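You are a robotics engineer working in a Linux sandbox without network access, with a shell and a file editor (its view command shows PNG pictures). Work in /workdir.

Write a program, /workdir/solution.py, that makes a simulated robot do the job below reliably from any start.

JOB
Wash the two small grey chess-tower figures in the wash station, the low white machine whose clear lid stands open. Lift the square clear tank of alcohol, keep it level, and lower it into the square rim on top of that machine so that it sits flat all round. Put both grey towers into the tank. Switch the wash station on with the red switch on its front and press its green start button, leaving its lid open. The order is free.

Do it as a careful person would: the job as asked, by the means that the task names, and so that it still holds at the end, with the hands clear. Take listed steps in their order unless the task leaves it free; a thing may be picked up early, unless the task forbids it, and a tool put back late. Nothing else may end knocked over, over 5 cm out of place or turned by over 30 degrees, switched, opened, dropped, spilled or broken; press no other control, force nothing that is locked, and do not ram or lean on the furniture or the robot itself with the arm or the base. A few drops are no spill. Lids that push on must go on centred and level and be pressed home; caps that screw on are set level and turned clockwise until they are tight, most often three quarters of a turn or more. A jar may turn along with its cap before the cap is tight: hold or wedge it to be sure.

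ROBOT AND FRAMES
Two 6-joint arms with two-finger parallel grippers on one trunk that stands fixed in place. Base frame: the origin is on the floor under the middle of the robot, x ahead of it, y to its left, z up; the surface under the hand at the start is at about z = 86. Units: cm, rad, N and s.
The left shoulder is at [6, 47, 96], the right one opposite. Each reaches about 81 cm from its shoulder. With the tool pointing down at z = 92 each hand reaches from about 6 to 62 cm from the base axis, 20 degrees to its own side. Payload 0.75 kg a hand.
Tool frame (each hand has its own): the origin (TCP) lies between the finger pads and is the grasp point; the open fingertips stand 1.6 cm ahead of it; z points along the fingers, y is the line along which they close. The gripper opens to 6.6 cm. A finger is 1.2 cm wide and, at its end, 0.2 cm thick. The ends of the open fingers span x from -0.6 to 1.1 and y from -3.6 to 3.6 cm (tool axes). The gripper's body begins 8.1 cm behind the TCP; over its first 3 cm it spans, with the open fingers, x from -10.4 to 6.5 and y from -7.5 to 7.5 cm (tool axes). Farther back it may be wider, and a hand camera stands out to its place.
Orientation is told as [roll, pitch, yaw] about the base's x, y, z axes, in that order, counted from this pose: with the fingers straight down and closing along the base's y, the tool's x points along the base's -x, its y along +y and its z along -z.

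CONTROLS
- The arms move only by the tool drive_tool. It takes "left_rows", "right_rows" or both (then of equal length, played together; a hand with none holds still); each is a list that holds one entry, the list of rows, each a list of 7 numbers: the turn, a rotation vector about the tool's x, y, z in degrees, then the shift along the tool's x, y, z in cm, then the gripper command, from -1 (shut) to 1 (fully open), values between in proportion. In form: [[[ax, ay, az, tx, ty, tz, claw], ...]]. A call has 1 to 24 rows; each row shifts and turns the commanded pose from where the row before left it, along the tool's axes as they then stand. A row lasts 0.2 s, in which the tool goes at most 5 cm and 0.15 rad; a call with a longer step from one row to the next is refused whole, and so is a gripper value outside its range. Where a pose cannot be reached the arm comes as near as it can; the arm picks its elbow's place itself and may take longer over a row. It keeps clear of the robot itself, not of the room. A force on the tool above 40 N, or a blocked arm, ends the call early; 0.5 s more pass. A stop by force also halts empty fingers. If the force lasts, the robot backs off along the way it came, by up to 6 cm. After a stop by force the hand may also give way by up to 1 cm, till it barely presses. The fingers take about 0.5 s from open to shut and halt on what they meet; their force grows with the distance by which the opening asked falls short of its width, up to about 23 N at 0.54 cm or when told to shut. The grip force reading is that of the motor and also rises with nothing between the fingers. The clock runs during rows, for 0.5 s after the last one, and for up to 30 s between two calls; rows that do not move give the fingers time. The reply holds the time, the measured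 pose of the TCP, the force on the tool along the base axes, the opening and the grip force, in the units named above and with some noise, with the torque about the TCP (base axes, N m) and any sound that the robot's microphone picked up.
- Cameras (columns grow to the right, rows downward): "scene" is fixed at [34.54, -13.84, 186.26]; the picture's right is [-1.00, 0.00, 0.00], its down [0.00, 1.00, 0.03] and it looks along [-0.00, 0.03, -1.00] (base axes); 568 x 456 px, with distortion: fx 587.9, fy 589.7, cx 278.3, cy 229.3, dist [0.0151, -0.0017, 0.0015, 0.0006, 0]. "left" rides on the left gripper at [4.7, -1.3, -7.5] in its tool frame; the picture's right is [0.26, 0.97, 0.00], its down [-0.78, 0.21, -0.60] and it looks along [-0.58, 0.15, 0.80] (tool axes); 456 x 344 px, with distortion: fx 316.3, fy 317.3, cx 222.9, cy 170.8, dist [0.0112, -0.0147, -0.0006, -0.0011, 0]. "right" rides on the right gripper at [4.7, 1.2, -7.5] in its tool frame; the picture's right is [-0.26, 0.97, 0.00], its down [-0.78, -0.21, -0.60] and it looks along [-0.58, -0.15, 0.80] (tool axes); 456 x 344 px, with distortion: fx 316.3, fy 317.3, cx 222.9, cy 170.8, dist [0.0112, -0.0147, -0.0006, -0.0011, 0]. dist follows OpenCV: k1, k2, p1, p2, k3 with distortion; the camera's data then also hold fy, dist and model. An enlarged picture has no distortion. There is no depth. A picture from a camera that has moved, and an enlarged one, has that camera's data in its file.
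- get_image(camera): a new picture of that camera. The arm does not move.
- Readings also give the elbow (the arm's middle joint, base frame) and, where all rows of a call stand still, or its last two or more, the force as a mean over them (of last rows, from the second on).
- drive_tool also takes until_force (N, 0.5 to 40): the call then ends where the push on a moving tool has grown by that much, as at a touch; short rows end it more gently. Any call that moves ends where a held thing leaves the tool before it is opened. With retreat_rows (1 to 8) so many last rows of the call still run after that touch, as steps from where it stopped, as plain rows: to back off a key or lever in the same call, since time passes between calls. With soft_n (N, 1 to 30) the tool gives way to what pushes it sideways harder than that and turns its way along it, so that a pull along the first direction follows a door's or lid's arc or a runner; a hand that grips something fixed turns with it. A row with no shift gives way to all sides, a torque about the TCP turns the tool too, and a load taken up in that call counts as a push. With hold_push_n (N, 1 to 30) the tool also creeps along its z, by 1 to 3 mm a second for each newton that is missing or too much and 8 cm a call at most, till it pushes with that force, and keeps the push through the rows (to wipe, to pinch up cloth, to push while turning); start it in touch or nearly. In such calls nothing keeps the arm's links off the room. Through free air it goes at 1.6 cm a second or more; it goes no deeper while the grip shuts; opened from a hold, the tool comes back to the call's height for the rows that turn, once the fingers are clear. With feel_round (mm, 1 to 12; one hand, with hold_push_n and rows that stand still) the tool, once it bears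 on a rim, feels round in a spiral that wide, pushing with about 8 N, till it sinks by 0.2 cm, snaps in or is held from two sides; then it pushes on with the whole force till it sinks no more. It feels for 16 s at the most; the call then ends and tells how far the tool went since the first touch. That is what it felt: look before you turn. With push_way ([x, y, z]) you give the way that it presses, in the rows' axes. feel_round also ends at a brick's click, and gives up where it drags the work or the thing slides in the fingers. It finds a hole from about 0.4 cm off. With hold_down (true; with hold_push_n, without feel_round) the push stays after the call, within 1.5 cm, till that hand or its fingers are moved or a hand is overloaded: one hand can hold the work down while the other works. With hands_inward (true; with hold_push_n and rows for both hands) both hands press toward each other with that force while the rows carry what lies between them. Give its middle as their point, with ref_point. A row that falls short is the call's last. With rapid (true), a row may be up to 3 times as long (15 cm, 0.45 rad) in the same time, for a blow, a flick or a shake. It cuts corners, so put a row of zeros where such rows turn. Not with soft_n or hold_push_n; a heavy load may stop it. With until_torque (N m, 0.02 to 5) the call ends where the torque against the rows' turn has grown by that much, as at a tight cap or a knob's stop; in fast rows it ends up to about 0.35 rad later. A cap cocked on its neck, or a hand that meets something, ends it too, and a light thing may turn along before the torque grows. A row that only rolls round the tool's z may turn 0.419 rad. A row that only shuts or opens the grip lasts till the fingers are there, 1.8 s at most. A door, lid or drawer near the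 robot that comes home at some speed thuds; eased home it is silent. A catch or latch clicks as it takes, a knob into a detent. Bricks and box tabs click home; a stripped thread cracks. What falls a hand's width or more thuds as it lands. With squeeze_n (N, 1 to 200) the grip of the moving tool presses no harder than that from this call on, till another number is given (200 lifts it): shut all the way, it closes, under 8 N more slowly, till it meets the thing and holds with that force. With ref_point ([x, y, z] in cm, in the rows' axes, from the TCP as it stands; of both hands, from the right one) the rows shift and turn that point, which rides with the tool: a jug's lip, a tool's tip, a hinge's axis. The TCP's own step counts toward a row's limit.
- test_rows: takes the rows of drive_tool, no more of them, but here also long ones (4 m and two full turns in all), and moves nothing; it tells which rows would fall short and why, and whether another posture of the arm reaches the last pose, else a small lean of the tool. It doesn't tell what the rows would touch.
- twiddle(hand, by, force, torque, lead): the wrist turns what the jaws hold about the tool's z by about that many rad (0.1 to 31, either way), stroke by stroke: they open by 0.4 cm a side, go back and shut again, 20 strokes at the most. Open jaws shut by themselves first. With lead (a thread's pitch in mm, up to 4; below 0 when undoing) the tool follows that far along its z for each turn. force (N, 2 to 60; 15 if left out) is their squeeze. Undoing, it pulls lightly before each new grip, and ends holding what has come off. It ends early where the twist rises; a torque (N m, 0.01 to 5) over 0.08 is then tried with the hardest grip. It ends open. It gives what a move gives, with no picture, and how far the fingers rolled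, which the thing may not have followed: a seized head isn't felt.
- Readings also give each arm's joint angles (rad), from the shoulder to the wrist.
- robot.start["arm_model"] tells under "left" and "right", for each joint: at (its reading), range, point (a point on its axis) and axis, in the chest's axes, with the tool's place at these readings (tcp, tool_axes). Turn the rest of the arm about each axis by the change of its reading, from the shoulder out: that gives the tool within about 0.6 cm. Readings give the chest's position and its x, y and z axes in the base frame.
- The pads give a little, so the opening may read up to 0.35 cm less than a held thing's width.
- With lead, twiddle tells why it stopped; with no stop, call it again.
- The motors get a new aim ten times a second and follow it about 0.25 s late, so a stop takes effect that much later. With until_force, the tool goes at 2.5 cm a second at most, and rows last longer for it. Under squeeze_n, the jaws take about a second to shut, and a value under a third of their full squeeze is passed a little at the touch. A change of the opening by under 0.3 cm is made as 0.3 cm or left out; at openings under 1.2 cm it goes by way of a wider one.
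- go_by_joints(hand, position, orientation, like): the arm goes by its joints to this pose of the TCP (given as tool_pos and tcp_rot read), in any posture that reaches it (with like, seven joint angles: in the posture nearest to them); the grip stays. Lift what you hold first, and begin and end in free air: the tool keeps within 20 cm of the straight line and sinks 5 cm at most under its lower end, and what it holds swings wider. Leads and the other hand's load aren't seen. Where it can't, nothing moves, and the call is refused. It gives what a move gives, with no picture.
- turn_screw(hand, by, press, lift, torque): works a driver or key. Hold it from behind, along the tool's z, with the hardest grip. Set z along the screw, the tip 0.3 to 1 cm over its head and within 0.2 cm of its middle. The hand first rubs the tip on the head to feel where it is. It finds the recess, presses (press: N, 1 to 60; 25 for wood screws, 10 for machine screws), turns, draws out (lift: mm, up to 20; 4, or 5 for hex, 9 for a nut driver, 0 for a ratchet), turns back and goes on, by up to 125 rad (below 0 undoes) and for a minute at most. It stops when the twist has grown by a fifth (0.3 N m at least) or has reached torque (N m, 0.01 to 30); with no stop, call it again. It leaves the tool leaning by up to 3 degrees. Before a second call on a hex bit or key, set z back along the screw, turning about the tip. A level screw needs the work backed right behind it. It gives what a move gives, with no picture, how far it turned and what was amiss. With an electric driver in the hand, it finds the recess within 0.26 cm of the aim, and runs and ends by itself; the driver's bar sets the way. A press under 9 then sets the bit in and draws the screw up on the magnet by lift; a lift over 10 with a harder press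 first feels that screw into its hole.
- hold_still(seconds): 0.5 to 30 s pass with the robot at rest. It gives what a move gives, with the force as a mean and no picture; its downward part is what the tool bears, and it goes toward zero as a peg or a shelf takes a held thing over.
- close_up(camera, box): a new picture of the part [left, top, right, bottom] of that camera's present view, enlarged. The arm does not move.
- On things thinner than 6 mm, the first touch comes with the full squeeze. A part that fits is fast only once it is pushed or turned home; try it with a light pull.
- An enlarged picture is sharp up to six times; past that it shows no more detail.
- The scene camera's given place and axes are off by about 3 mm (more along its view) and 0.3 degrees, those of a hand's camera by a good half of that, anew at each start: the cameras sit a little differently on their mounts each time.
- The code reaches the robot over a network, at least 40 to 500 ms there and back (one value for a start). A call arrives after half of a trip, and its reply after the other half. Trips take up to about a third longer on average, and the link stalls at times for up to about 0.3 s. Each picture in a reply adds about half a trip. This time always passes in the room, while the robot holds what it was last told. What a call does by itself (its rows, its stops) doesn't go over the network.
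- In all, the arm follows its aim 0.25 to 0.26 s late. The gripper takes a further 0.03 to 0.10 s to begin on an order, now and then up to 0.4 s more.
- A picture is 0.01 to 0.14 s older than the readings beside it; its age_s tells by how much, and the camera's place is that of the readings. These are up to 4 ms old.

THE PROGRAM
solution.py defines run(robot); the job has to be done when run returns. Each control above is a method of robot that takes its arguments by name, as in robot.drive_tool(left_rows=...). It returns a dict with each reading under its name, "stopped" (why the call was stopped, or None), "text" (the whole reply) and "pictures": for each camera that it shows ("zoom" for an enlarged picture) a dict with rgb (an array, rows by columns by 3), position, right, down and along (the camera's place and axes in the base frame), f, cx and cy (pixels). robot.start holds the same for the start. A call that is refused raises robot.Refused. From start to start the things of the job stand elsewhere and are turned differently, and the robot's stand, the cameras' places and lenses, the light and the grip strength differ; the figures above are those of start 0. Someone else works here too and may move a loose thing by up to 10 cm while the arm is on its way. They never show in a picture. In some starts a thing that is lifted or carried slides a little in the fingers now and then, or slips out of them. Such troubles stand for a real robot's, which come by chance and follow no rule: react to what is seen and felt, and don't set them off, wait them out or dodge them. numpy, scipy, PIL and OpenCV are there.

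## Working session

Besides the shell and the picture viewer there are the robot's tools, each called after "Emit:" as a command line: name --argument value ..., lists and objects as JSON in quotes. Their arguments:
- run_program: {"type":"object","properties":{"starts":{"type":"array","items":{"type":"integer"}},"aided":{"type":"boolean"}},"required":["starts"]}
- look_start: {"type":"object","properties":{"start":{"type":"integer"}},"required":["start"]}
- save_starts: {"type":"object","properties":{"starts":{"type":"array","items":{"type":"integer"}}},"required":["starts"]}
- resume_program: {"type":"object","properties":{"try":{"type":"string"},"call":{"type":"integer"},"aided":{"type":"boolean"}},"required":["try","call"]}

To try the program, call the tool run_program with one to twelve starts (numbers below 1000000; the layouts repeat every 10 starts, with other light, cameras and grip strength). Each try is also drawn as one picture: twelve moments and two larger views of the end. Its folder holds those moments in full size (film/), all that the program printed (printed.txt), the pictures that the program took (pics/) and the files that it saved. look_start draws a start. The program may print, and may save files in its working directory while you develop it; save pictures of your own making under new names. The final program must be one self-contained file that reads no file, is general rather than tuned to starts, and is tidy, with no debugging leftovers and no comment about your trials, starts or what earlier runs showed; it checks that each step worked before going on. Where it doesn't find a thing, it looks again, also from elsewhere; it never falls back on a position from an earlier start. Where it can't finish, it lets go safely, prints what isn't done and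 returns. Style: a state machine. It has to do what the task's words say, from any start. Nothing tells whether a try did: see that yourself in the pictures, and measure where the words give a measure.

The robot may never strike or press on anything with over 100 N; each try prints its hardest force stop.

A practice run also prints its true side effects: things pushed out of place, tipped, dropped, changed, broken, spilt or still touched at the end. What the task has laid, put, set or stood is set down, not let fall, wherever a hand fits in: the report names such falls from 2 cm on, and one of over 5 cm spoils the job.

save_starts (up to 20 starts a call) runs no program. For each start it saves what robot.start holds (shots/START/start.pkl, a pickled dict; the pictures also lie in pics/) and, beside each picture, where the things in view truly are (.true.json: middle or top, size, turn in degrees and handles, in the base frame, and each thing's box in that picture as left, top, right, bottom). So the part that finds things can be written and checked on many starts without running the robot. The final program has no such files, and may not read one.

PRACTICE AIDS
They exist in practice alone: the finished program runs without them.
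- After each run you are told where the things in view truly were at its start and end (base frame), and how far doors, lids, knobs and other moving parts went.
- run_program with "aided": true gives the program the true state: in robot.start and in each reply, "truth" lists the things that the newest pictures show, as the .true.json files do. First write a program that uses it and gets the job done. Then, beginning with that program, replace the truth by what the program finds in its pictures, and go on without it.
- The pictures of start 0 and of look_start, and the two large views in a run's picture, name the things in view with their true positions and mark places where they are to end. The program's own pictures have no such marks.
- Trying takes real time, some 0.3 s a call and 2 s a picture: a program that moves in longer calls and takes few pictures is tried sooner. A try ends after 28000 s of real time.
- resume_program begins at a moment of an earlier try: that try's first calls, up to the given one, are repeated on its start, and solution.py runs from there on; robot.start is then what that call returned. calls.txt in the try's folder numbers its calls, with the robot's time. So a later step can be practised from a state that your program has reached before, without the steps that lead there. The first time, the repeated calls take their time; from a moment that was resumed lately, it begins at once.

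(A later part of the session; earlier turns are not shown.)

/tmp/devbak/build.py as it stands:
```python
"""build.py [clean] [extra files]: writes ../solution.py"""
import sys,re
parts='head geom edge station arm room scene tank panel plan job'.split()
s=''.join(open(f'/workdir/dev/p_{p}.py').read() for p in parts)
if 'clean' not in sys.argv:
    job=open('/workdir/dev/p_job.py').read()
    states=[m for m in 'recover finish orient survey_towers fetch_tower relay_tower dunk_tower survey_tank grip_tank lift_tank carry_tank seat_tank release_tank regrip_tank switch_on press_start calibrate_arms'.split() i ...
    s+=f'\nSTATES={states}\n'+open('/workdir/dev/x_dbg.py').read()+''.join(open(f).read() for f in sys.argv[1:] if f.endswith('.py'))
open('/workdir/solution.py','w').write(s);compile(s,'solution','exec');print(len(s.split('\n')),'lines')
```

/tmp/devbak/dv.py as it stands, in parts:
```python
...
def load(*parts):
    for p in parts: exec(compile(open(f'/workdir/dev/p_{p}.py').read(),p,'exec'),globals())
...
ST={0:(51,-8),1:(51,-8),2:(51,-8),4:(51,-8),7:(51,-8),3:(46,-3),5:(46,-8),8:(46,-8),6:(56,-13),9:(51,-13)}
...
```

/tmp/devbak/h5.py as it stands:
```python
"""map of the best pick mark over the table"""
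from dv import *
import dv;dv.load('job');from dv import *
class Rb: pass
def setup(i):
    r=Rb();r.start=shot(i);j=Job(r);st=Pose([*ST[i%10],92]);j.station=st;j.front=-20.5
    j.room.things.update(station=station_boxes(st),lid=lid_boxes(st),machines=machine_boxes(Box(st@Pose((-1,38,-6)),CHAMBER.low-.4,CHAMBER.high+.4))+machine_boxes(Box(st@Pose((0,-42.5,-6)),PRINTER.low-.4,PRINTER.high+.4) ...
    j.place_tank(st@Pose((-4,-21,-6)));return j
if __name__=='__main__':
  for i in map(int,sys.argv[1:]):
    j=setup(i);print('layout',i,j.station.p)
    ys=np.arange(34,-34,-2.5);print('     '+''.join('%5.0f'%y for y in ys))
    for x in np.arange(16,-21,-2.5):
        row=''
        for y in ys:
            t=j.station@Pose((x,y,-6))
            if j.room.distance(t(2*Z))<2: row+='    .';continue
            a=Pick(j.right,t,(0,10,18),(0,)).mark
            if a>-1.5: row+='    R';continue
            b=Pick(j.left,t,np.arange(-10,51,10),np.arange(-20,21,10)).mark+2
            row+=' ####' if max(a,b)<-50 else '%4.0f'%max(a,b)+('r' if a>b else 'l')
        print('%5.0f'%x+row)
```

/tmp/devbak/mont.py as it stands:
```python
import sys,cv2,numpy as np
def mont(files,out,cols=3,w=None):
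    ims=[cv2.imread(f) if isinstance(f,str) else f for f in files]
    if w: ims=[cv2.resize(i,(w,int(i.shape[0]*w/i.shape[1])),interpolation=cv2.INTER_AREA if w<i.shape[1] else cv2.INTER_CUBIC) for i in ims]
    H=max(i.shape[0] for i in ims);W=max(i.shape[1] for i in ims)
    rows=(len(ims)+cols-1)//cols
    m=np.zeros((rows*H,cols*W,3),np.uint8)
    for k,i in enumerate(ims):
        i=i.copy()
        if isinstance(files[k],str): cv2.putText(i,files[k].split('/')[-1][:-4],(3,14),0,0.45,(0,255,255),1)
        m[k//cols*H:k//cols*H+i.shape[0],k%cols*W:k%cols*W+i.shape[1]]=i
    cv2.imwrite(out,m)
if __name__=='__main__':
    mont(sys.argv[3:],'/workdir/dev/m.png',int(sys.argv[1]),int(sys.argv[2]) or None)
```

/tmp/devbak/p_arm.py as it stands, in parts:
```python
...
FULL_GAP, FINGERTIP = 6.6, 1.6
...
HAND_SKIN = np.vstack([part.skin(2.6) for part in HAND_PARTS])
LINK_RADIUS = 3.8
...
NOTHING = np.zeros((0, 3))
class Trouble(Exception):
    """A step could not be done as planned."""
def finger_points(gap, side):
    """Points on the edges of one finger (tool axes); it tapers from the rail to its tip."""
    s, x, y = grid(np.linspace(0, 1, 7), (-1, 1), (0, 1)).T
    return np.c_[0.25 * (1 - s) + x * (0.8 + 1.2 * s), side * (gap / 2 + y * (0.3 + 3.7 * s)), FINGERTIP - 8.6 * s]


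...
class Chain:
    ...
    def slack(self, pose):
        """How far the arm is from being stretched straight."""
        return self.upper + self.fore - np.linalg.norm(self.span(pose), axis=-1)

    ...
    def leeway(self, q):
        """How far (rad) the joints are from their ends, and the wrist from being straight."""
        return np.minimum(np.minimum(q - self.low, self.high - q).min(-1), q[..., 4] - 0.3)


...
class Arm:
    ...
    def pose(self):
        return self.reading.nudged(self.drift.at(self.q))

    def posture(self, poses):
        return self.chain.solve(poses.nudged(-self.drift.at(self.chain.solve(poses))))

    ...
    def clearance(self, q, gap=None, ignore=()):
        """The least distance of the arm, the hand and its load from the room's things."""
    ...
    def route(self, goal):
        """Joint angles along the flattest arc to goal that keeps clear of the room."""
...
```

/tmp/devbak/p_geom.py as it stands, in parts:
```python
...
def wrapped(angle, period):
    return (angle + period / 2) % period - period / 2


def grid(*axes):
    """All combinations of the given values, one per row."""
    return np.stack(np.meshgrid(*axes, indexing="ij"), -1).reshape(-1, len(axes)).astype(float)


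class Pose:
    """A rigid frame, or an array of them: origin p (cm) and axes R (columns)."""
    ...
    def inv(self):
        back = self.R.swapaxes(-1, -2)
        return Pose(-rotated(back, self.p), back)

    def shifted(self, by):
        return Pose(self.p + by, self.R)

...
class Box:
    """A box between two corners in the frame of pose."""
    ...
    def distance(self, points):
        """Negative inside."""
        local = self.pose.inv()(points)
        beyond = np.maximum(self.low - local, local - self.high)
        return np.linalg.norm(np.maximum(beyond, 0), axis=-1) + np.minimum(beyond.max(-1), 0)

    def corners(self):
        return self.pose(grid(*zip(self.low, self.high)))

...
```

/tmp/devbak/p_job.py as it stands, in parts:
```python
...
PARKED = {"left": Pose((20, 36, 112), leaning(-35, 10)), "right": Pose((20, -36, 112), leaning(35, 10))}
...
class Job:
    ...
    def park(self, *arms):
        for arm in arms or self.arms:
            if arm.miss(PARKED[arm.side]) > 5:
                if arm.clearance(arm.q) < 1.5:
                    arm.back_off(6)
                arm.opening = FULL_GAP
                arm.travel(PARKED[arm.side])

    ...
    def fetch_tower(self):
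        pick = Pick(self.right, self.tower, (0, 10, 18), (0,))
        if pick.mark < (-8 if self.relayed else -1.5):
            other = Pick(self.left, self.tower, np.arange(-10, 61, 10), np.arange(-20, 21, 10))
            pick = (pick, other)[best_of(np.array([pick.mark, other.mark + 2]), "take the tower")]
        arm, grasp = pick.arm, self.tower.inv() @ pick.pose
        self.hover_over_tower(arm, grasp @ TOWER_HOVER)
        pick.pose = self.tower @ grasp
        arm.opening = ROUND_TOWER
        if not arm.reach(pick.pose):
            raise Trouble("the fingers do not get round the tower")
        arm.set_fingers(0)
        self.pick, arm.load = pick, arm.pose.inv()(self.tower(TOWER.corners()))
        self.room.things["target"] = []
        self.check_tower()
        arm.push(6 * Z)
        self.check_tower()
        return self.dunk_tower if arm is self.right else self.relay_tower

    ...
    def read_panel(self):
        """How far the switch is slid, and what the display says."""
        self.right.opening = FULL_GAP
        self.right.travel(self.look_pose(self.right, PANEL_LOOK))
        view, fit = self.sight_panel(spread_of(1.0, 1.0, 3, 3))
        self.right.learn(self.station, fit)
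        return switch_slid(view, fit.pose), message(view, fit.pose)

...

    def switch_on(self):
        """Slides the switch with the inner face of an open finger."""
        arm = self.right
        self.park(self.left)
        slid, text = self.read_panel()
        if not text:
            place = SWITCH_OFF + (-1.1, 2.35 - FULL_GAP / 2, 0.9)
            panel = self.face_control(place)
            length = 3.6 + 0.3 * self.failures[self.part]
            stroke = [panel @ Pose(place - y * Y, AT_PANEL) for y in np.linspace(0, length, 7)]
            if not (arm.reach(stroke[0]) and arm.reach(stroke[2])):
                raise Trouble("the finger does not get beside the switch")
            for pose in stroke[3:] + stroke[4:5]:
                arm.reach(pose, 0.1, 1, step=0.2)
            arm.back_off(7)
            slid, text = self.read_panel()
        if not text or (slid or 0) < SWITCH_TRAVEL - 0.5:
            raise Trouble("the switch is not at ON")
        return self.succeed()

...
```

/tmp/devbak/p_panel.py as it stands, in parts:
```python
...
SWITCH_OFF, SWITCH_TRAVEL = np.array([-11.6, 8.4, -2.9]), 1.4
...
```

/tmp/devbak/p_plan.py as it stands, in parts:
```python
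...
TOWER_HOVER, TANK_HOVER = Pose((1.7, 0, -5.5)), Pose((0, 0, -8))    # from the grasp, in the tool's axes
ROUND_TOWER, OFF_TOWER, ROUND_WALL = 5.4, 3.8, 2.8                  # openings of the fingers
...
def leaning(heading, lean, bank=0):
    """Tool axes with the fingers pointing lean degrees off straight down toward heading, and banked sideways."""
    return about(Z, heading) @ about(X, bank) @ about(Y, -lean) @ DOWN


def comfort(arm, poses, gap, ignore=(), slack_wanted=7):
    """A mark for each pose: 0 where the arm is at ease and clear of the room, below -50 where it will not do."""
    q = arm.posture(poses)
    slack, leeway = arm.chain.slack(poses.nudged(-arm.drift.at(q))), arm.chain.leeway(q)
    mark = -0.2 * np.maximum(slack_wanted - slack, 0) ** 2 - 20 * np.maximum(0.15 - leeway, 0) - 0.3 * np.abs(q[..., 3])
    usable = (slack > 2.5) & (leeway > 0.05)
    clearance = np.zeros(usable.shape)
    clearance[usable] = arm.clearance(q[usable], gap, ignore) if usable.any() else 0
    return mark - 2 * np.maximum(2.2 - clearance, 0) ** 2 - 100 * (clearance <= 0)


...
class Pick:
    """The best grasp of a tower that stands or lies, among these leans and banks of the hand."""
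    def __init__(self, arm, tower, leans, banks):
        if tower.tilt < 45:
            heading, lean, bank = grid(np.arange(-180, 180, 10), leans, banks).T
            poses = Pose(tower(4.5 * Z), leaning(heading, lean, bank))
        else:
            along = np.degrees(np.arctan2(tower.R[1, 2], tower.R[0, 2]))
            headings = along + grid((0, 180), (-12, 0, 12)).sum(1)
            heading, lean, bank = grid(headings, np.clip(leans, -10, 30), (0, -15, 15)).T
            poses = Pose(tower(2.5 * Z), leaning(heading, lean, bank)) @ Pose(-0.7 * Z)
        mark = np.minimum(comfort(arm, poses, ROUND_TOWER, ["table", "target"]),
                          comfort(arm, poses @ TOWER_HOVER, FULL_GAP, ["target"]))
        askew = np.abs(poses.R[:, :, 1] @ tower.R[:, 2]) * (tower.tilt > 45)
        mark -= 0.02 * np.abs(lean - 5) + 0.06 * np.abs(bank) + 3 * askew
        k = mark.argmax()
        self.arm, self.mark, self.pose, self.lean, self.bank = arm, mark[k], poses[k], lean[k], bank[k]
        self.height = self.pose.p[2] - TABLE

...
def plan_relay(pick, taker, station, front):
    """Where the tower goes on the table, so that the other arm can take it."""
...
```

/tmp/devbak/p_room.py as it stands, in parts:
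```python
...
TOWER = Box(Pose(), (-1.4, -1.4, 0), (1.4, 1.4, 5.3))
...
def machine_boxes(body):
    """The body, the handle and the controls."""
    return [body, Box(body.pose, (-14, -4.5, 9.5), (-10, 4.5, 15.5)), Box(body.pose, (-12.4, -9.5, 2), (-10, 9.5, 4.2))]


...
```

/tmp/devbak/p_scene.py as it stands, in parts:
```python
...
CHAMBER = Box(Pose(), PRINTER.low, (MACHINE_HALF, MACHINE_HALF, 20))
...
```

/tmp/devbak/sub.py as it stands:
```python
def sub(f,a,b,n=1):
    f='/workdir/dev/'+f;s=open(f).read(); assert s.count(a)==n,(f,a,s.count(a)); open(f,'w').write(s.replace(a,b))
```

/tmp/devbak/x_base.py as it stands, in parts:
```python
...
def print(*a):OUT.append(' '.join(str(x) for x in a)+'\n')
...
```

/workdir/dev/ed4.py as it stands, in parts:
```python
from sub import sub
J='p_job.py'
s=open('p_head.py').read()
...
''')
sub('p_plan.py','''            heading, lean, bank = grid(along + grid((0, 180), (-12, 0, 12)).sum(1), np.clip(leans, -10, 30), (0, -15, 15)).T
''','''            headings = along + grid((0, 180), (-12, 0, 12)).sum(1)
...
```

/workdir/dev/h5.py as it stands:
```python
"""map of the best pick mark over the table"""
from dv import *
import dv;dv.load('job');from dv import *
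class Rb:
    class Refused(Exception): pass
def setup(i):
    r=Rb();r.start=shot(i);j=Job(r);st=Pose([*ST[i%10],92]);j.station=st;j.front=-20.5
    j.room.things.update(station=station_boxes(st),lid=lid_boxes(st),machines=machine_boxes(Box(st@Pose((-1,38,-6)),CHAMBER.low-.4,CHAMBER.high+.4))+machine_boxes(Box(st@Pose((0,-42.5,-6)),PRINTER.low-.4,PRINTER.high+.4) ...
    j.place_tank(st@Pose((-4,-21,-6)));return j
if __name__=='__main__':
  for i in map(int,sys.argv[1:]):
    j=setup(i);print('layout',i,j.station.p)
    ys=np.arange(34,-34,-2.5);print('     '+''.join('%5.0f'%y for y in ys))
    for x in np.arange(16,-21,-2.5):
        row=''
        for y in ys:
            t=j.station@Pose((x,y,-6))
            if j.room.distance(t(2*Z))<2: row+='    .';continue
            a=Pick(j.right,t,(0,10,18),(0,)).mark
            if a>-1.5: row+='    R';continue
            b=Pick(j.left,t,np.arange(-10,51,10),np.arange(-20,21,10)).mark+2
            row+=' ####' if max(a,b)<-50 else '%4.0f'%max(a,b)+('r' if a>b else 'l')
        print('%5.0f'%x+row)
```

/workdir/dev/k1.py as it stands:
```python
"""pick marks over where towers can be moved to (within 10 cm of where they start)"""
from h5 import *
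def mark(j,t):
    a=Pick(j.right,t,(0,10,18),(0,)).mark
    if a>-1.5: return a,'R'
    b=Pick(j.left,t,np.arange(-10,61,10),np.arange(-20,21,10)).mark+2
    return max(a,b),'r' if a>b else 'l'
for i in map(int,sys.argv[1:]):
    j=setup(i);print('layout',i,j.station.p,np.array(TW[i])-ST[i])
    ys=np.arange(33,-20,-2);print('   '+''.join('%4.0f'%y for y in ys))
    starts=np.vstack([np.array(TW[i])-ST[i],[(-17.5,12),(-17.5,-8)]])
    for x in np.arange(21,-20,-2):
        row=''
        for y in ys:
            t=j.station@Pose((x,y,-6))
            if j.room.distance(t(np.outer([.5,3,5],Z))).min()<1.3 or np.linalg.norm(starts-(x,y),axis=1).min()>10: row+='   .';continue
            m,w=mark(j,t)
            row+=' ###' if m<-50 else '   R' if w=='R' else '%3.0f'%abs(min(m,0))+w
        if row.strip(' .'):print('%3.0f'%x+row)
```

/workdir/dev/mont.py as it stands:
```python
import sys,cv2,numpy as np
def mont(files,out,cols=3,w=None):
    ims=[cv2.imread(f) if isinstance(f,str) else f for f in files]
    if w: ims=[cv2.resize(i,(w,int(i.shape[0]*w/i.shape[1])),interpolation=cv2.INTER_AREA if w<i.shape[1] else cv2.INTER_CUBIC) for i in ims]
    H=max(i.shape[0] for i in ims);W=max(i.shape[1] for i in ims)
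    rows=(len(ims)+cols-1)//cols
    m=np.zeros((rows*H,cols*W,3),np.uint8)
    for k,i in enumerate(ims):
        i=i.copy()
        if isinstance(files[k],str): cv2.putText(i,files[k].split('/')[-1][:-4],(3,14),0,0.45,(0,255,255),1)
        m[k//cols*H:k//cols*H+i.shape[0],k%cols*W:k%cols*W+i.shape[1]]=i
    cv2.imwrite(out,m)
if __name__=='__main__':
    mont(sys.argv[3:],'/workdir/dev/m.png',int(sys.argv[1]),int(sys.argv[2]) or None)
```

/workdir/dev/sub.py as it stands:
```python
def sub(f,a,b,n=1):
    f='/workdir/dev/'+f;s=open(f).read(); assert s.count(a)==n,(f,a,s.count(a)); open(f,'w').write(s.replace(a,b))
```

```bash
cd /workdir/dev; sed -i 's/\[.5,3,5\],Z)))/[.5,3,5],Z)),["table"])/' k1.py; (python k1.py 6 8 > /tmp/k1a.txt &  python k1.py 1 9 > /tmp/k1b.txt; wait); cat /tmp/k1a.txt /tmp/k1b.txt
```

```text
layout 6 [ 56. -13.  92.] [[-13.6  18.2]
 [  0.3  16.9]]
     33  31  29  27  25  23  21  19  17  15  13  11   9   7   5   3   1  -1  -3  -5  -7  -9 -11 -13 -15 -17 -19
  9   .   .   .   .   .   . ### ### ### ### ###   .   .   .   .   .   .   .   .   .   .   .   .   .   .   .   .
  7   .   .   .   .   . ### ###  6l  6l 11l ###   .   .   .   .   .   .   .   .   .   .   .   .   .   .   .   .
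  5   .   .   .   . ### ### 12l  4l  4l  9l ###   .   .   .   .   .   .   .   .   .   .   .   .   .   .   .   .
  3   .   .   .   . ### ###  7l  4l  3l  7l ###   .   .   .   .   .   .   .   .   .   .   .   .   .   .   .   .
  1   .   .   .   . ###  9l  5l  2l  2l  6l ###   .   .   .   .   .   .   .   .   .   .   .   .   .   .   .   .
 -1   .   .   .   . ###  7l  4l  1l  2l  5l 11l   .   .   .   .   .   .   .   .   .   .   .   .   .   .   .   .
 -3   .   .   .   . ###  5l  3l  1l  1l  3l  7l   .   .   .   .   .   .   .   .   .   .   .   .   .   .   .   .
 -5   .   .   .   . ###  3l  1l  0l  0l  3l  3l   .   .   .   .   .   .   .   .   .   .   .   .   .   .   .   .
 -7   .   .   .   . ###  3l  0l  0l  0l  1l  2l   .   .   .   .   .   .   .   .   .   .   .   .   .   .   .   .
 -9   .   .   .   . ###  3l  0l  0l  0l  0l  1l   .   .   .   .   .   .   .   .   .   .   .   .  5r   .   .   .
-11   .   .   .   .  6l  2l  0l  0l  0l  0l  0l   .   .   .   .   .   .   .   .   .   .   .   .  5r   .   .   .
-13   .   .   .  4l  1l  0l  0l  0l  0l  0l  0l  0l   .   .   .   .   .   .   .   .   .   .  6r  4r   R   .   .
-15   .   .   .  0l  0l  0l  0l  0l  0l   R  0l  0l   R   R   R   R   R   R   R   R   R   R   R   R   R   R   .
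-17   .   .   .  0l  0l  0l  0l  0l  0l   R   R   R   R   R   R   R   R   R   R   R   R   R   R   R   R   R   .
-19   .   .   .   .  0l  0l  0l  0l   R   R   R   R   R   R   R   R   R   R   R   R   R   R   R   R   R   R   .
layout 8 [46. -8. 92.] [[-17.8  23. ]
 [ 10.3  19.5]]
     33  31  29  27  25  23  21  19  17  15  13  11   9   7   5   3   1  -1  -3  -5  -7  -9 -11 -13 -15 -17 -19
 19   .   .   .   .   . ### ### ### ### ###   .   .   .   .   .   .   .   .   .   .   .   .   .   .   .   .   .
 17   .   .   .   . ### ### ### ### ### ### ###   .   .   .   .   .   .   .   .   .   .   .   .   .   .   .   .
 15   .   .   . ### ### ### ### ### ### ### ###   .   .   .   .   .   .   .   .   .   .   .   .   .   .   .   .
 13   .   . ### ### ### ### ### ### ### ### ###   .   .   .   .   .   .   .   .   .   .   .   .   .   .   .   .
 11   .   .   . ### ### ### ### 10l ### ### ###   .   .   .   .   .   .   .   .   .   .   .   .   .   .   .   .
  9   .   .   .   . ###  8l  5l  5l  5l  7l 10l   .   .   .   .   .   .   .   .   .   .   .   .   .   .   .   .
  7   .   .   .   . ###  5l  2l  1l  2l  3l  5l   .   .   .   .   .   .   .   .   .   .   .   .   .   .   .   .
  5   .   .   .   . ###  2l  1l  0l  0l  1l  2l   .   .   .   .   .   .   .   .   .   .   .   .   .   .   .   .
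  3   .   .   .   . ###  2l  0l  0l  0l  0l  0l   .   .   .   .   .   .   .   .   .   .   .   .   .   .   .   .
  1   .   .   .   .   .  2l  0l  0l  0l   .   .   .   .   .   .   .   .   .   .   .   .   .   .   .   .   .   .
 -9   .   .   .   .  7l  0l  0l  0l  0l  0l  0l   .   .   .   .   .   .   .   .   .   .   .   .  5r   .   .   .
-11   .   .   .   .  2l  0l  0l  0l  0l  0l  0l   .   .   .   .   .   .   .   .   .   .   .   .  5r   .   .   .
-13   .   .   .  4l  0l  0l  0l  0l  0l  0l  0l  0l   .   .   .   .   .   .   .   .   .   .  6r  4r   R   .   .
-15   .  7l  2l  0l  0l  0l  0l  0l  0l   R  0l  0l   R   R   R   R   R   R   R   R   R   R   R   R   R   R   .
-17   .  0l  0l  0l  0l  0l  0l  0l   R   R   R   R   R   R   R   R   R   R   R   R   R   R   R   R   R   R   .
-19   .  0l  0l  0l  0l  0l  0l  0l   R   R   R   R   R   R   R   R   R   R   R   R   R   R   R   R   R   R   .
layout 1 [51. -8. 92.] [[-16.4  13.7]
 [ -2.3  23.4]]
     33  31  29  27  25  23  21  19  17  15  13  11   9   7   5   3   1  -1  -3  -5  -7  -9 -11 -13 -15 -17 -19
  7   .   .   .   . ###  5l  3l   .   .   .   .   .   .   .   .   .   .   .   .   .   .   .   .   .   .   .   .
  5   .   .   .   . ###  5l  3l  0l  1l   .   .   .   .   .   .   .   .   .   .   .   .   .   .   .   .   .   .
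  3   .   .   .   . ###  3l  1l  0l  0l  2l   .   .   .   .   .   .   .   .   .   .   .   .   .   .   .   .   .
  1   .   .   .   . ###  2l  1l  0l  0l  0l   .   .   .   .   .   .   .   .   .   .   .   .   .   .   .   .   .
 -1   .   .   .   . ###  2l  0l  0l  0l  0l   .   .   .   .   .   .   .   .   .   .   .   .   .   .   .   .   .
 -3   .   .   .   . ###  2l  0l  0l  0l  0l   .   .   .   .   .   .   .   .   .   .   .   .   .   .   .   .   .
 -5   .   .   .   . ###  1l  0l  0l  0l  0l   .   .   .   .   .   .   .   .   .   .   .   .   .   .   .   .   .
 -7   .   .   .   . ###  1l  0l  0l  0l  0l  0l   .   .   .   .   .   .   .   .   .   .   .   .   .   .   .   .
 -9   .   .   .   .  8l  1l  0l  0l  0l  0l  0l   .   .   .   .   .   .   .   .   .   .   .   .  5r   .   .   .
-11   .   .   .   .  2l  0l  0l  0l  0l  0l  0l   .   .   .   .   .   .   .   .   .   .   .   .  5r   .   .   .
-13   .   .   .   .   .  0l  0l  0l  0l  0l  0l  0l   .   .   .   .   .   .   .   .   .   .  6r  4r   R   .   .
-15   .   .   .   .   .  0l  0l  0l  0l  0l  0l  0l  0l   R   R   R   R   R   R   R   R   R   R   R   R   R   .
-17   .   .   .   .   .  0l  0l  0l  0l  0l   R   R   R   R   R   R   R   R   R   R   R   R   R   R   R   R   .
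-19   .   .   .   .   .  0l  0l  0l  0l   R   R   R   R   R   R   R   R   R   R   R   R   R   R   R   R   R   .
layout 9 [ 51. -13.  92.] [[-6.3 23.4]
 [ 0.5 15.5]]
     33  31  29  27  25  23  21  19  17  15  13  11   9   7   5   3   1  -1  -3  -5  -7  -9 -11 -13 -15 -17 -19
  9   .   .   .   .   .   .   .  7l  8l ### ###   .   .   .   .   .   .   .   .   .   .   .   .   .   .   .   .
  7   .   .   .   .   . 10l  7l  4l  3l  8l ###   .   .   .   .   .   .   .   .   .   .   .   .   .   .   .   .
  5   .   .   .   .   .  8l  5l  2l  2l  7l ###   .   .   .   .   .   .   .   .   .   .   .   .   .   .   .   .
  3   .   .   .   . ###  6l  4l  1l  2l  6l ###   .   .   .   .   .   .   .   .   .   .   .   .   .   .   .   .
  1   .   .   .   . ###  5l  3l  0l  1l  3l ###   .   .   .   .   .   .   .   .   .   .   .   .   .   .   .   .
 -1   .   .   .   . ###  5l  2l  0l  0l  2l  5l   .   .   .   .   .   .   .   .   .   .   .   .   .   .   .   .
 -3   .   .   .   . ###  3l  1l  0l  0l  1l  3l   .   .   .   .   .   .   .   .   .   .   .   .   .   .   .   .
 -5   .   .   .   . ###  3l  0l  0l  0l  0l  1l   .   .   .   .   .   .   .   .   .   .   .   .   .   .   .   .
 -7   .   .   .   . ###  2l  0l  0l  0l  0l  0l   .   .   .   .   .   .   .   .   .   .   .   .   .   .   .   .
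 -9   .   .   .   . ###  2l  0l  0l  0l  0l  0l   .   .   .   .   .   .   .   .   .   .   .   .  5r   .   .   .
-11   .   .   .   .  4l  1l  0l  0l  0l  0l  0l   .   .   .   .   .   .   .   .   .   .   .   .  5r   .   .   .
-13   .   .   .  4l  0l  0l  0l  0l   R   R  0l  0l   .   .   .   .   .   .   .   .   .   .  6r  4r   R   .   .
-15   .   .   .  0l  0l  0l  0l  0l   R   R   R   R   R   R   R   R   R   R   R   R   R   R   R   R   R   R   .
-17   .   .   .   .   .   .  0l   R   R   R   R   R   R   R   R   R   R   R   R   R   R   R   R   R   R   R   .
-19   .   .   .   .   .   .  0l   R   R   R   R   R   R   R   R   R   R   R   R   R   R   R   R   R   R   R   .
```

```bash
cd /workdir/dev; cat > k2.py <<'E'
from h5 import *
def best(j,t):
    arm=j.left
    h,l,b=grid(np.arange(-70,61,5),np.arange(10,81,5),np.arange(-40,41,10)).T
    P=Pose(t(4.5*Z),leaning(h,l,b));q=arm.posture(P);sl=arm.chain.slack(P);lw=arm.chain.leeway(q)
    ok=(sl>1.5)&(lw>.03);c=np.full(len(h),-9.);c2=c.copy()
    if ok.any():
        c[ok]=arm.clearance(q[ok],ROUND_TOWER);H=(P@TOWER_HOVER)[ok];c2[ok]=arm.clearance(arm.posture(H),FULL_GAP)
    s=np.minimum(np.minimum(c,c2),(sl-1.5)/2);k=s.argmax()
    bones=j.room.distance(arm.chain.bones(q[k]))-LINK_RADIUS
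    return 'h%4.0f l%3.0f b%4.0f slack %4.1f lee %.2f clear %4.1f hover %4.1f bones %4.1f(%d)'%(h[k],l[k],b[k],sl[k],lw[k],c[k],c2[k],bones.min(),bones.argmin())
for i,pts in ((8,[(11,19),(13,19),(15,19),(17,19),(19,19),(13,15),(16,15),(13,23),(16,23),(5,25),(5,24)]),(6,[(7,19),(9,17),(10,17),(5,23),(5,13.5),(0,13),(0,25)]),(1,[(-2,25),(-8,25),(3,24.5)])):
    j=setup(i)
    for x,y in pts: print(i,x,y,best(j,j.station@Pose((x,y,-6))),flush=True)
E
python k2.py
```

```text
8 11 19 h  15 l 70 b -20 slack 10.3 lee 0.45 clear  0.2 hover  0.4 bones  0.2(12)
8 13 19 h  20 l 70 b -10 slack  6.5 lee 0.33 clear -0.2 hover -0.4 bones  0.1(11)
8 15 19 h  20 l 75 b -20 slack  5.9 lee 0.28 clear -0.8 hover -0.8 bones -0.8(10)
8 17 19 h  20 l 70 b   0 slack  2.7 lee 0.17 clear -1.6 hover -1.3 bones -1.6(10)
8 19 19 h  20 l 75 b -10 slack  2.4 lee 0.12 clear -2.1 hover -1.3 bones -2.1(10)
8 13 15 h   5 l 70 b -20 slack  8.5 lee 0.40 clear -0.5 hover -0.4 bones -0.5(11)
8 16 15 h   5 l 75 b -20 slack  6.4 lee 0.29 clear -1.3 hover -1.0 bones -1.3(11)
8 13 23 h  20 l 75 b  20 slack  6.9 lee 0.31 clear -0.7 hover -0.7 bones -0.7(11)
8 16 23 h  20 l 70 b  40 slack  2.3 lee 0.11 clear -1.6 hover -1.4 bones -1.6(9)
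8 5 25 h  60 l 60 b -30 slack  7.3 lee 0.40 clear -0.5 hover -0.5 bones  2.1(11)
8 5 24 h  60 l 50 b -10 slack  4.3 lee 0.35 clear  0.5 hover  0.7 bones  0.8(10)
6 7 19 h   0 l 65 b   0 slack  4.0 lee 0.26 clear  0.8 hover  0.8 bones  1.5(14)
6 9 17 h  10 l 65 b -30 slack  2.3 lee 0.15 clear  0.7 hover  0.7 bones  1.1(13)
6 10 17 h   5 l 70 b -20 slack  1.6 lee 0.09 clear  0.2 hover  0.4 bones  0.9(13)
6 5 23 h   5 l 60 b  40 slack  1.5 lee 0.11 clear  0.2 hover  0.4 bones  3.8(18)
6 5 13.5 h -65 l 35 b  40 slack  2.8 lee 0.27 clear  0.3 hover  0.7 bones  0.3(14)
6 0 13 h -70 l 35 b  40 slack  6.3 lee 0.16 clear  0.6 hover  0.7 bones  2.6(15)
6 0 25 h  50 l 60 b -20 slack  1.9 lee 0.16 clear -0.7 hover -0.0 bones  4.6(19)
1 -2 25 h  60 l 60 b -40 slack  9.8 lee 0.18 clear -0.3 hover  0.0 bones  3.6(19)
1 -8 25 h  60 l 40 b -40 slack 17.8 lee 0.08 clear  0.2 hover  3.1 bones  4.2(20)
1 3 24.5 h  60 l 50 b -10 slack  2.8 lee 0.27 clear  0.0 hover  0.7 bones  2.4(11)
```

```bash
cd /workdir/dev; python - <<'E'
from sub import sub
sub('p_plan.py','''        mark -= 0.02 * np.abs(lean - 5) + 0.06 * np.abs(bank) + 3 * askew
''','''        awkward = (lean > 60) | (np.abs(bank) > 20)
        mark -= 0.02 * np.abs(lean - 5) + 0.06 * np.abs(bank) + 3 * askew + 5 * awkward
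''')
sub('p_job.py','np.arange(-10, 61, 10), np.arange(-20, 21, 10))','np.arange(-10, 71, 10), np.arange(-30, 31, 10))')
sub('p_job.py','''    def switch_on(self):
        """Slides the switch with the inner face of an open finger."""
        arm = self.right
        self.park(self.left)
        slid, text = self.read_panel()
        if not text:
''','''    def is_on(self):
        """The display is lit, and the switch, unless it is hidden, stands at ON."""
        slid, text = self.read_panel()
        return bool(text) and (slid is None or slid > SWITCH_TRAVEL - 0.5)

    def switch_on(self):
        """Slides the switch with the inner face of an open finger."""
        arm = self.right
        self.park(self.left)
        if not self.is_on():
''')
sub('p_job.py','''            slid, text = self.read_panel()
        if not text or (slid or 0) < SWITCH_TRAVEL - 0.5:
            raise Trouble("the switch is not at ON")
''','''            if not self.is_on():
                raise Trouble("the switch is not at ON")
''')
E
sed -i 's/np.arange(-10,61,10),np.arange(-20,21,10)/np.arange(-10,71,10),np.arange(-30,31,10)/' k1.py
cat > k3.py <<'E'
"""can each far pick be routed to, and be relayed?"""
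from h5 import *
for i,pts in ((8,[(10.3,19.5),(11,17),(11,21),(12,19),(9,13),(9,24),(3,24.5)]),(6,[(.3,16.9),(7,19),(9,17),(7,15),(5,22),(3,13.5),(0,13),(0,24)]),(1,[(-2.3,23.4),(-2,24.7),(-8,25),(3,24.5),(-14.1,6.2),(-13.8,8.4)])):
    j=setup(i)
    for x,y in pts:
        t=j.station@Pose((x,y,-6));j.room.things['target']=[Box(t,TOWER.low,TOWER.high)]
        a=j.left;a.aim=PARKED['left'];a.load=NOTHING;a.opening=a.gap=FULL_GAP
        p=Pick(a,t,np.arange(-10,71,10),np.arange(-30,31,10));s=f'{i} {x} {y} mark {p.mark:.1f} lean {p.lean} bank {p.bank} head {wrapped(p.pose.yaw-180,360):.0f}'
        if p.mark>-50:
            try:
                q=a.route(p.pose@TOWER_HOVER);s+=' route %.1f'%a.clearance(q).min()
                j.room.things['target']=[];a.load=p.pose.inv()(t(TOWER.corners()));a.opening=a.gap=2.5
                up=p.pose.shifted(6*Z);s+=' up: clear %.1f slack %.1f'%(a.clearance(a.posture(up)),a.chain.slack(up))
                r=plan_relay(p,j.right,j.station,j.front);a.aim=up
                q=a.route(r.shifted(4*Z));s+=' relay %s tilt %.0f route %.1f'%(j.station.inv()(r.p)[:2],(r@p.pose.inv()@t).tilt,a.clearance(q).min())
            except Trouble as e: s+=' !! '+str(e)
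        print(s,flush=True)
E
python k3.py
```

```text
8 10.3 19.5 mark -9.6 lean 30.0 bank 0.0 head 0 route 0.3 up: clear 0.3 slack 4.0 relay [-17.5  12. ] tilt 0 route 0.3
8 11 17 mark -16.2 lean 70.0 bank -20.0 head 53 route 0.2 up: clear 0.7 slack 9.6 relay [-17.5  12. ] tilt 10 route 0.7
8 11 21 mark -16.6 lean 70.0 bank -10.0 head 46 route 0.0 up: clear 0.5 slack 8.8 relay [-17.5  12. ] tilt 5 route 0.5
8 12 19 mark -112.0 lean 60.0 bank 0.0 head 20
8 9 13 mark -12.4 lean 20.0 bank 20.0 head -77 route 2.6 up: clear 0.5 slack 2.2 relay [-17.5  12. ] tilt 10 route 0.5
8 9 24 mark -112.5 lean 60.0 bank 0.0 head 40
8 3 24.5 mark -111.7 lean 50.0 bank -10.0 head 72
6 0.3 16.9 mark -3.7 lean 50.0 bank -20.0 head 32 route 1.8 up: clear 1.4 slack 5.3 relay [-17.5  12. ] tilt 10 route 1.4
6 7 19 mark -8.0 lean 60.0 bank 0.0 head 0 route 0.8 up: clear 0.8 slack 2.6 relay [-17.5  12. ] tilt 0 route 0.8
6 9 17 mark -15.5 lean 70.0 bank -20.0 head 43 route 0.4 up: clear 0.6 slack 3.0 relay [-17.5  12. ] tilt 10 route 0.6
6 7 15 mark -12.7 lean 60.0 bank 10.0 head -37 route 0.3 up: clear 0.7 slack 2.5 relay [-17.5  12. ] tilt 5 route 0.7
6 5 22 mark -113.9 lean 60.0 bank 0.0 head -50
6 3 13.5 mark -113.9 lean 60.0 bank -10.0 head -3
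6 0 13 mark -14.5 lean 30.0 bank 30.0 head -86 route 1.2 up: clear 1.1 slack 2.6 relay [-17.5  12. ] tilt 15 route 1.1
6 0 24 mark -20.1 lean 70.0 bank -20.0 head 83 route 0.4 up: clear 0.7 slack 2.7 relay [-17.5  12. ] tilt 10 route 0.7
1 -2.3 23.4 mark -6.4 lean 50.0 bank 0.0 head 40 route 2.1 up: clear 0.9 slack 7.2 relay [-17.5  -8. ] tilt 0 route 0.9
1 -2 24.7 mark -112.8 lean -10.0 bank 0.0 head 150
1 -8 25 mark -10.2 lean 50.0 bank -20.0 head 102 route 0.7 up: clear 0.5 slack 5.6 relay [-17.5  -8. ] tilt 10 route 0.5
1 3 24.5 mark -113.4 lean 40.0 bank 10.0 head -48
1 -14.1 6.2 mark -4.5 lean 10.0 bank -10.0 head 2 route 3.3 up: clear 2.0 slack 4.0 relay [-17.5  12. ] tilt 5 route 2.0
1 -13.8 8.4 mark -1.5 lean 10.0 bank 0.0 head -20 route 3.4 up: clear 1.9 slack 3.6 relay [-17.5  12. ] tilt 0 route 1.9
```

```bash
cd /workdir/dev; grep -h -A9 "pick left" ../runs/018_start8/notes.txt ../runs/019_start18/notes.txt ../runs/022_start18/notes.txt | grep -v "fit_\|\*" | cut -c1-170 | awk '/pick left mark -[4-9]|pick left mark -1[0-9]/{p=7} p>0{print;p--}'; cat > k4.py <<'E'
from h5 import *
def parts(j,a,P):
    q=a.posture(P);pts=np.vstack([HAND_SKIN, finger_points(ROUND_TOWER, 1), finger_points(ROUND_TOWER, -1)])
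    h=j.room.distance(P(pts),['table']);b=j.room.distance(a.chain.bones(q))
    return 'hand %.1f at %s bones %.1f (%d) at %s slack %.1f'%(h.min(),pts[h.argmin()],b.min(),b.argmin(),j.station.inv()(a.chain.bones(q)[b.argmin()]),a.chain.slack(P))
for i,(x,y) in ((8,(10.3,19.5)),(1,(-2.3,23.4)),(9,(-6.3,23.4)),(6,(.3,16.9))):
  for cx,cy in ((-1,38),(-.4,37.5),(-1.2,37),(-1.5,36.5)):
    j=setup(i);st=j.station
    j.room.things['machines']=machine_boxes(Box(st@Pose((cx,cy,-6)),CHAMBER.low-.4,CHAMBER.high+.4))
    t=st@Pose((x,y,-6));a=j.left
    p=Pick(a,t,np.arange(-10,71,10),np.arange(-30,31,10))
    print(i,cx,cy,f'mark {p.mark:.1f} lean {p.lean} bank {p.bank} head {wrapped(p.pose.yaw-180,360):.0f}',parts(j,a,p.pose))
E
python k4.py
```

```text
    pick left mark -9.4 lean 30.0 bank 0.0 heading 0
    58 l travel  at [51.84 12.15 93.61]  lag [-0.2  0.1 -0.8] F [-15.8, 15.5, -1.3] gap 6.58 slack 8 clear 0.3
    60 l reach True at [52.16 11.95 94.05] miss [-0.18  0.1   0.36] lag [ 0.2 -0.  -1.7] F [18.0, -18.1, -0.8] gap 6.58 slack 8 clear 0.3
    63 l reach True at [56.15 11.91 90.47] miss [-0.08  0.02  0.01] lag [-0.1  0.1 -0.8] F [-19.4, 17.7, -1.4] gap 5.38 slack 6 clear 0.2
    64 l set_fingers  at [56.19 11.9  90.5 ]  lag [-0.   0.1 -0.8] F [-19.1, 17.2, 0.6] gap 2.47 slack 6 clear -0.3
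    65 l push True at [56.36 11.99 95.14]  lag [ 0.1  0.2 -2.2] F [8.5, -7.6, -4.6] gap 2.47 slack 4 clear 0.4
relay_tower call 65 t 132.3
    pick left mark -10.9 lean 60.0 bank -10.0 heading 37
    61 l travel  at [51.26  9.8  91.  ]  lag [ 0.1  0.  -0.7] F [2.9, -4.2, 4.9] gap 6.58 slack 10 clear 0.6
    63 l reach True at [51.23  9.92 91.42] miss [-0.06 -0.13  0.34] lag [ 0.3  0.2 -1.9] F [8.2, -8.9, -7.7] gap 6.58 slack 10 clear 0.9
    66 l reach True at [56.64 11.8  90.43] miss [-0.1   0.13 -0.07] lag [-0.1  0.1 -0.9] F [-15.4, 16.0, 3.2] gap 5.38 slack 9 clear -0.1
    67 l set_fingers  at [56.68 11.77 90.43]  lag [-0.1  0.1 -0.9] F [-14.0, 15.9, 2.3] gap 2.47 slack 9 clear -0.4
    68 l push True at [56.78 11.87 95.09]  lag [-0.   0.1 -2.3] F [-0.5, 2.0, -10.2] gap 2.47 slack 8 clear 0.6
relay_tower call 68 t 130.1
    pick left mark -10.8 lean 60.0 bank -10.0 heading 37
    73 l travel  at [50.98  9.85 91.15]  lag [-0.2  0.1 -0.6] F [1.3, -4.3, 5.5] gap 6.58 slack 10 clear 0.7
    74 l reach True at [51.11  9.83 91.24] miss [ 0.06 -0.04  0.51] lag [-0.3  0.1 -1.1] F [-1.7, -0.2, -4.4] gap 6.58 slack 10 clear 0.9
    77 l reach True at [56.57 11.95 90.41] miss [-0.1  -0.06 -0.07] lag [-0.   0.2 -0.7] F [4.5, -5.3, 4.1] gap 5.38 slack 9 clear -0.1
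    78 l set_fingers  at [56.56 11.93 90.36]  lag [-0.1  0.2 -0.8] F [4.1, -5.5, 4.7] gap 2.47 slack 9 clear -0.3
    79 l push True at [56.49 11.9  94.92]  lag [-0.1  0.1 -2.2] F [0.9, 2.3, -10.1] gap 2.47 slack 8 clear 0.6
relay_tower call 79 t 156.7
8 -1 38 mark -9.6 lean 30.0 bank 0.0 head 0 hand 0.3 at [ -3.    7.5 -11. ] bones 3.9 (13) at [-6.27 25.3  17.78] slack 5.6
8 -0.4 37.5 mark -9.3 lean 60.0 bank -10.0 head 37 hand 1.2 at [-3.   7.5 -8.1] bones 4.1 (12) at [-13.48  23.46  13.64] slack 8.4
8 -1.2 37 mark -16.9 lean 70.0 bank -20.0 head 63 hand 0.6 at [-3.   7.5 -8.1] bones 4.0 (12) at [-14.5   23.21  11.32] slack 9.7
8 -1.5 36.5 mark -113.1 lean 50.0 bank 0.0 head -20 hand -4.3 at [  3.    7.5 -11. ] bones -0.6 (15) at [-6.06 26.4  12.85] slack 13.0
1 -1 38 mark -6.4 lean 50.0 bank 0.0 head 40 hand 0.6 at [-0.55  3.    1.6 ] bones 9.4 (20) at [-9.33 17.5   6.21] slack 8.3
1 -0.4 37.5 mark -10.1 lean 50.0 bank 0.0 head 40 hand 0.1 at [-0.55  3.    1.6 ] bones 9.3 (20) at [-9.33 17.5   6.21] slack 8.3
1 -1.2 37 mark -12.1 lean 50.0 bank -10.0 head 72 hand 0.1 at [-0.55  3.    1.6 ] bones 8.3 (20) at [-8.05 16.11  6.1 ] slack 5.3
1 -1.5 36.5 mark -112.3 lean -10.0 bank 0.0 head 150 hand -6.4 at [-3.   -7.5  -9.55] bones 1.1 (19) at [-4.5  24.69 12.94] slack 9.0
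9 -1 38 mark -6.1 lean 60.0 bank -20.0 head 81 hand 0.9 at [-0.55  3.    1.6 ] bones 8.5 (20) at [-14.54  16.76   4.14] slack 6.7
9 -0.4 37.5 mark -7.3 lean 50.0 bank -20.0 head 82 hand 0.7 at [-0.55  3.    1.6 ] bones 8.9 (20) at [-13.17  16.76   5.75] slack 5.3
9 -1.2 37 mark -11.9 lean 50.0 bank -20.0 head 82 hand 0.1 at [-10.4   2.5  -8.1] bones 8.9 (20) at [-13.17  16.76   5.75] slack 5.3
9 -1.5 36.5 mark -112.3 lean -10.0 bank 0.0 head 130 hand -6.0 at [-3.   -7.5  -9.55] bones 0.4 (19) at [-7.92 25.37 12.94] slack 8.8
6 -1 38 mark -3.7 lean 50.0 bank -20.0 head 32 hand 1.4 at [ -3.    7.5 -11. ] bones 8.6 (14) at [-19.13  22.92  12.6 ] slack 6.3
6 -0.4 37.5 mark -4.6 lean 60.0 bank -20.0 head 41 hand 1.2 at [ 1.68 -5.47 -4.13] bones 7.8 (20) at [-10.29  17.12   4.14] slack 6.7
6 -1.2 37 mark -5.0 lean 60.0 bank -20.0 head 41 hand 1.1 at [ -3.    7.5 -11. ] bones 7.8 (20) at [-10.29  17.12   4.14] slack 6.7
6 -1.5 36.5 mark -6.0 lean 50.0 bank -10.0 head 22 hand 1.0 at [ 1.68 -5.47 -4.13] bones 8.2 (14) at [-18.77  20.97  12.69] slack 4.4
```

```bash
cd /workdir/dev; ls ../shots | wc -l; ls ../shots/1 ../shots/1/pics; python - <<'E'
from dv import *
for i in (1,8,9):
    T=json.load(open(glob.glob(f'/workdir/shots/{i}/**/*scene*.true.json',recursive=True)[0]))
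    T=T if isinstance(T,list) else list(T.values())[0]
    for t in T:
        if not t['name'].startswith(('wash station ','resin printer ')): print(i,t['name'],np.array(t['centre'])[:2]-ST[i],t['centre'][2],t.get('size'),t.get('yaw'))
E
```

```text
20
../shots/1:
pics
start.pkl

../shots/1/pics:
000_left.json
000_left.png
000_left.true.json
000_right.json
000_right.png
000_right.true.json
000_scene.json
000_scene.png
000_scene.true.jsonTraceback (most recent call last):
  File "<stdin>", line 5, in <module>
TypeError: 'float' object is not iterable
```

```bash
cd /workdir/dev; python - <<'E'
from dv import *
for i in (1,8):
    T=json.load(open(f'/workdir/shots/{i}/pics/000_scene.true.json'))
    T=[v for v in T.values() if isinstance(v,list) and v and isinstance(v[0],dict)][0]
    for t in T:
        if not t['name'].startswith(('wash station ','resin printer ')): print(i,t['name'],np.array(t['centre'])[:2]-ST[i],t['centre'][2],t.get('size'),t.get('yaw'))
E
```

```text
1 wash tank [ -4. -21.] 91.0 [13.0, 13.0, 10.0] 180.0
1 sticky tower figure [-16.4  13.7] 88.6 [3.4, 3.2, 5.3] 50.0
1 washed tower figure [-2.3 23.4] 88.6 [3.4, 3.2, 5.3] 1.0
1 uv chamber power switch [-12.3  46.9] 89.1 None None
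1 uv chamber lid [-1.1 38. ] 101.7 None None
1 wash station [0. 0.] 89.6 [21.0, 21.5, 7.2] -90.0
1 uv chamber [-1. 38.] 96.0 [22.0, 21.0, 20.0] -90.0
1 model car body [-15.  83.] 88.0 [14.0, 5.8, 4.1] -90.0
1 model car body [-4. 83.] 88.0 [14.0, 5.8, 4.1] -90.0
8 wash tank [ -4. -21.] 91.0 [13.0, 13.0, 10.0] -180.0
8 sticky tower figure [-17.8  23. ] 88.6 [3.4, 3.2, 5.3] 74.0
8 washed tower figure [10.3 19.5] 88.6 [3.4, 3.2, 5.3] 119.0
8 uv chamber lid [-1.2 38. ] 101.7 None None
8 uv chamber power switch [-12.4  46.9] 89.1 None None
8 wash station [0. 0.] 89.6 [21.0, 21.5, 7.2] -90.0
8 uv chamber [-1. 38.] 96.0 [22.0, 21.0, 20.0] -90.0
8 uv chamber start button [-11.9  29.6] 89.1 None None
8 model car body [-15.  83.] 88.0 [14.0, 5.8, 4.1] -90.0
8 model car body [-4. 83.] 88.0 [14.0, 5.8, 4.1] -90.0
```

```bash
cd /workdir/dev; python - <<'E'
from sub import sub
sub('p_plan.py','''    clearance = np.zeros(usable.shape)
''','''    clearance = np.full(usable.shape, -1.0)
''')
sub('p_plan.py','100 * (clearance <= 0)','100 * (clearance < -0.5)')
E
python k4.py | cut -c1-70; python build.py
```

```text
8 -1 38 mark -9.6 lean 30.0 bank 0.0 head 0 hand 0.3 at [ -3.    7.5 -
8 -0.4 37.5 mark -9.3 lean 60.0 bank -10.0 head 37 hand 1.2 at [-3.   
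8 -1.2 37 mark -14.1 lean 60.0 bank 0.0 head 20 hand -0.0 at [ 3.  -7.
8 -1.5 36.5 mark -20.7 lean 70.0 bank -10.0 head 46 hand -0.2 at [ 3. 
1 -1 38 mark -6.4 lean 50.0 bank 0.0 head 40 hand 0.6 at [-0.55  3.   
1 -0.4 37.5 mark -10.1 lean 50.0 bank 0.0 head 40 hand 0.1 at [-0.55  
1 -1.2 37 mark -12.1 lean 50.0 bank -10.0 head 72 hand 0.1 at [-0.55  
1 -1.5 36.5 mark -15.8 lean 50.0 bank -10.0 head 72 hand -0.4 at [-0.5
9 -1 38 mark -6.1 lean 60.0 bank -20.0 head 81 hand 0.9 at [-0.55  3. 
9 -0.4 37.5 mark -7.3 lean 50.0 bank -20.0 head 82 hand 0.7 at [-0.55 
9 -1.2 37 mark -11.9 lean 50.0 bank -20.0 head 82 hand 0.1 at [-10.4  
9 -1.5 36.5 mark -15.2 lean 50.0 bank -20.0 head 82 hand -0.3 at [-0.5
6 -1 38 mark -3.7 lean 50.0 bank -20.0 head 32 hand 1.4 at [ -3.    7.
6 -0.4 37.5 mark -4.6 lean 60.0 bank -20.0 head 41 hand 1.2 at [ 1.68 
6 -1.2 37 mark -5.0 lean 60.0 bank -20.0 head 41 hand 1.1 at [ -3.    
6 -1.5 36.5 mark -6.0 lean 50.0 bank -10.0 head 22 hand 1.0 at [ 1.68 
1893 lines
```

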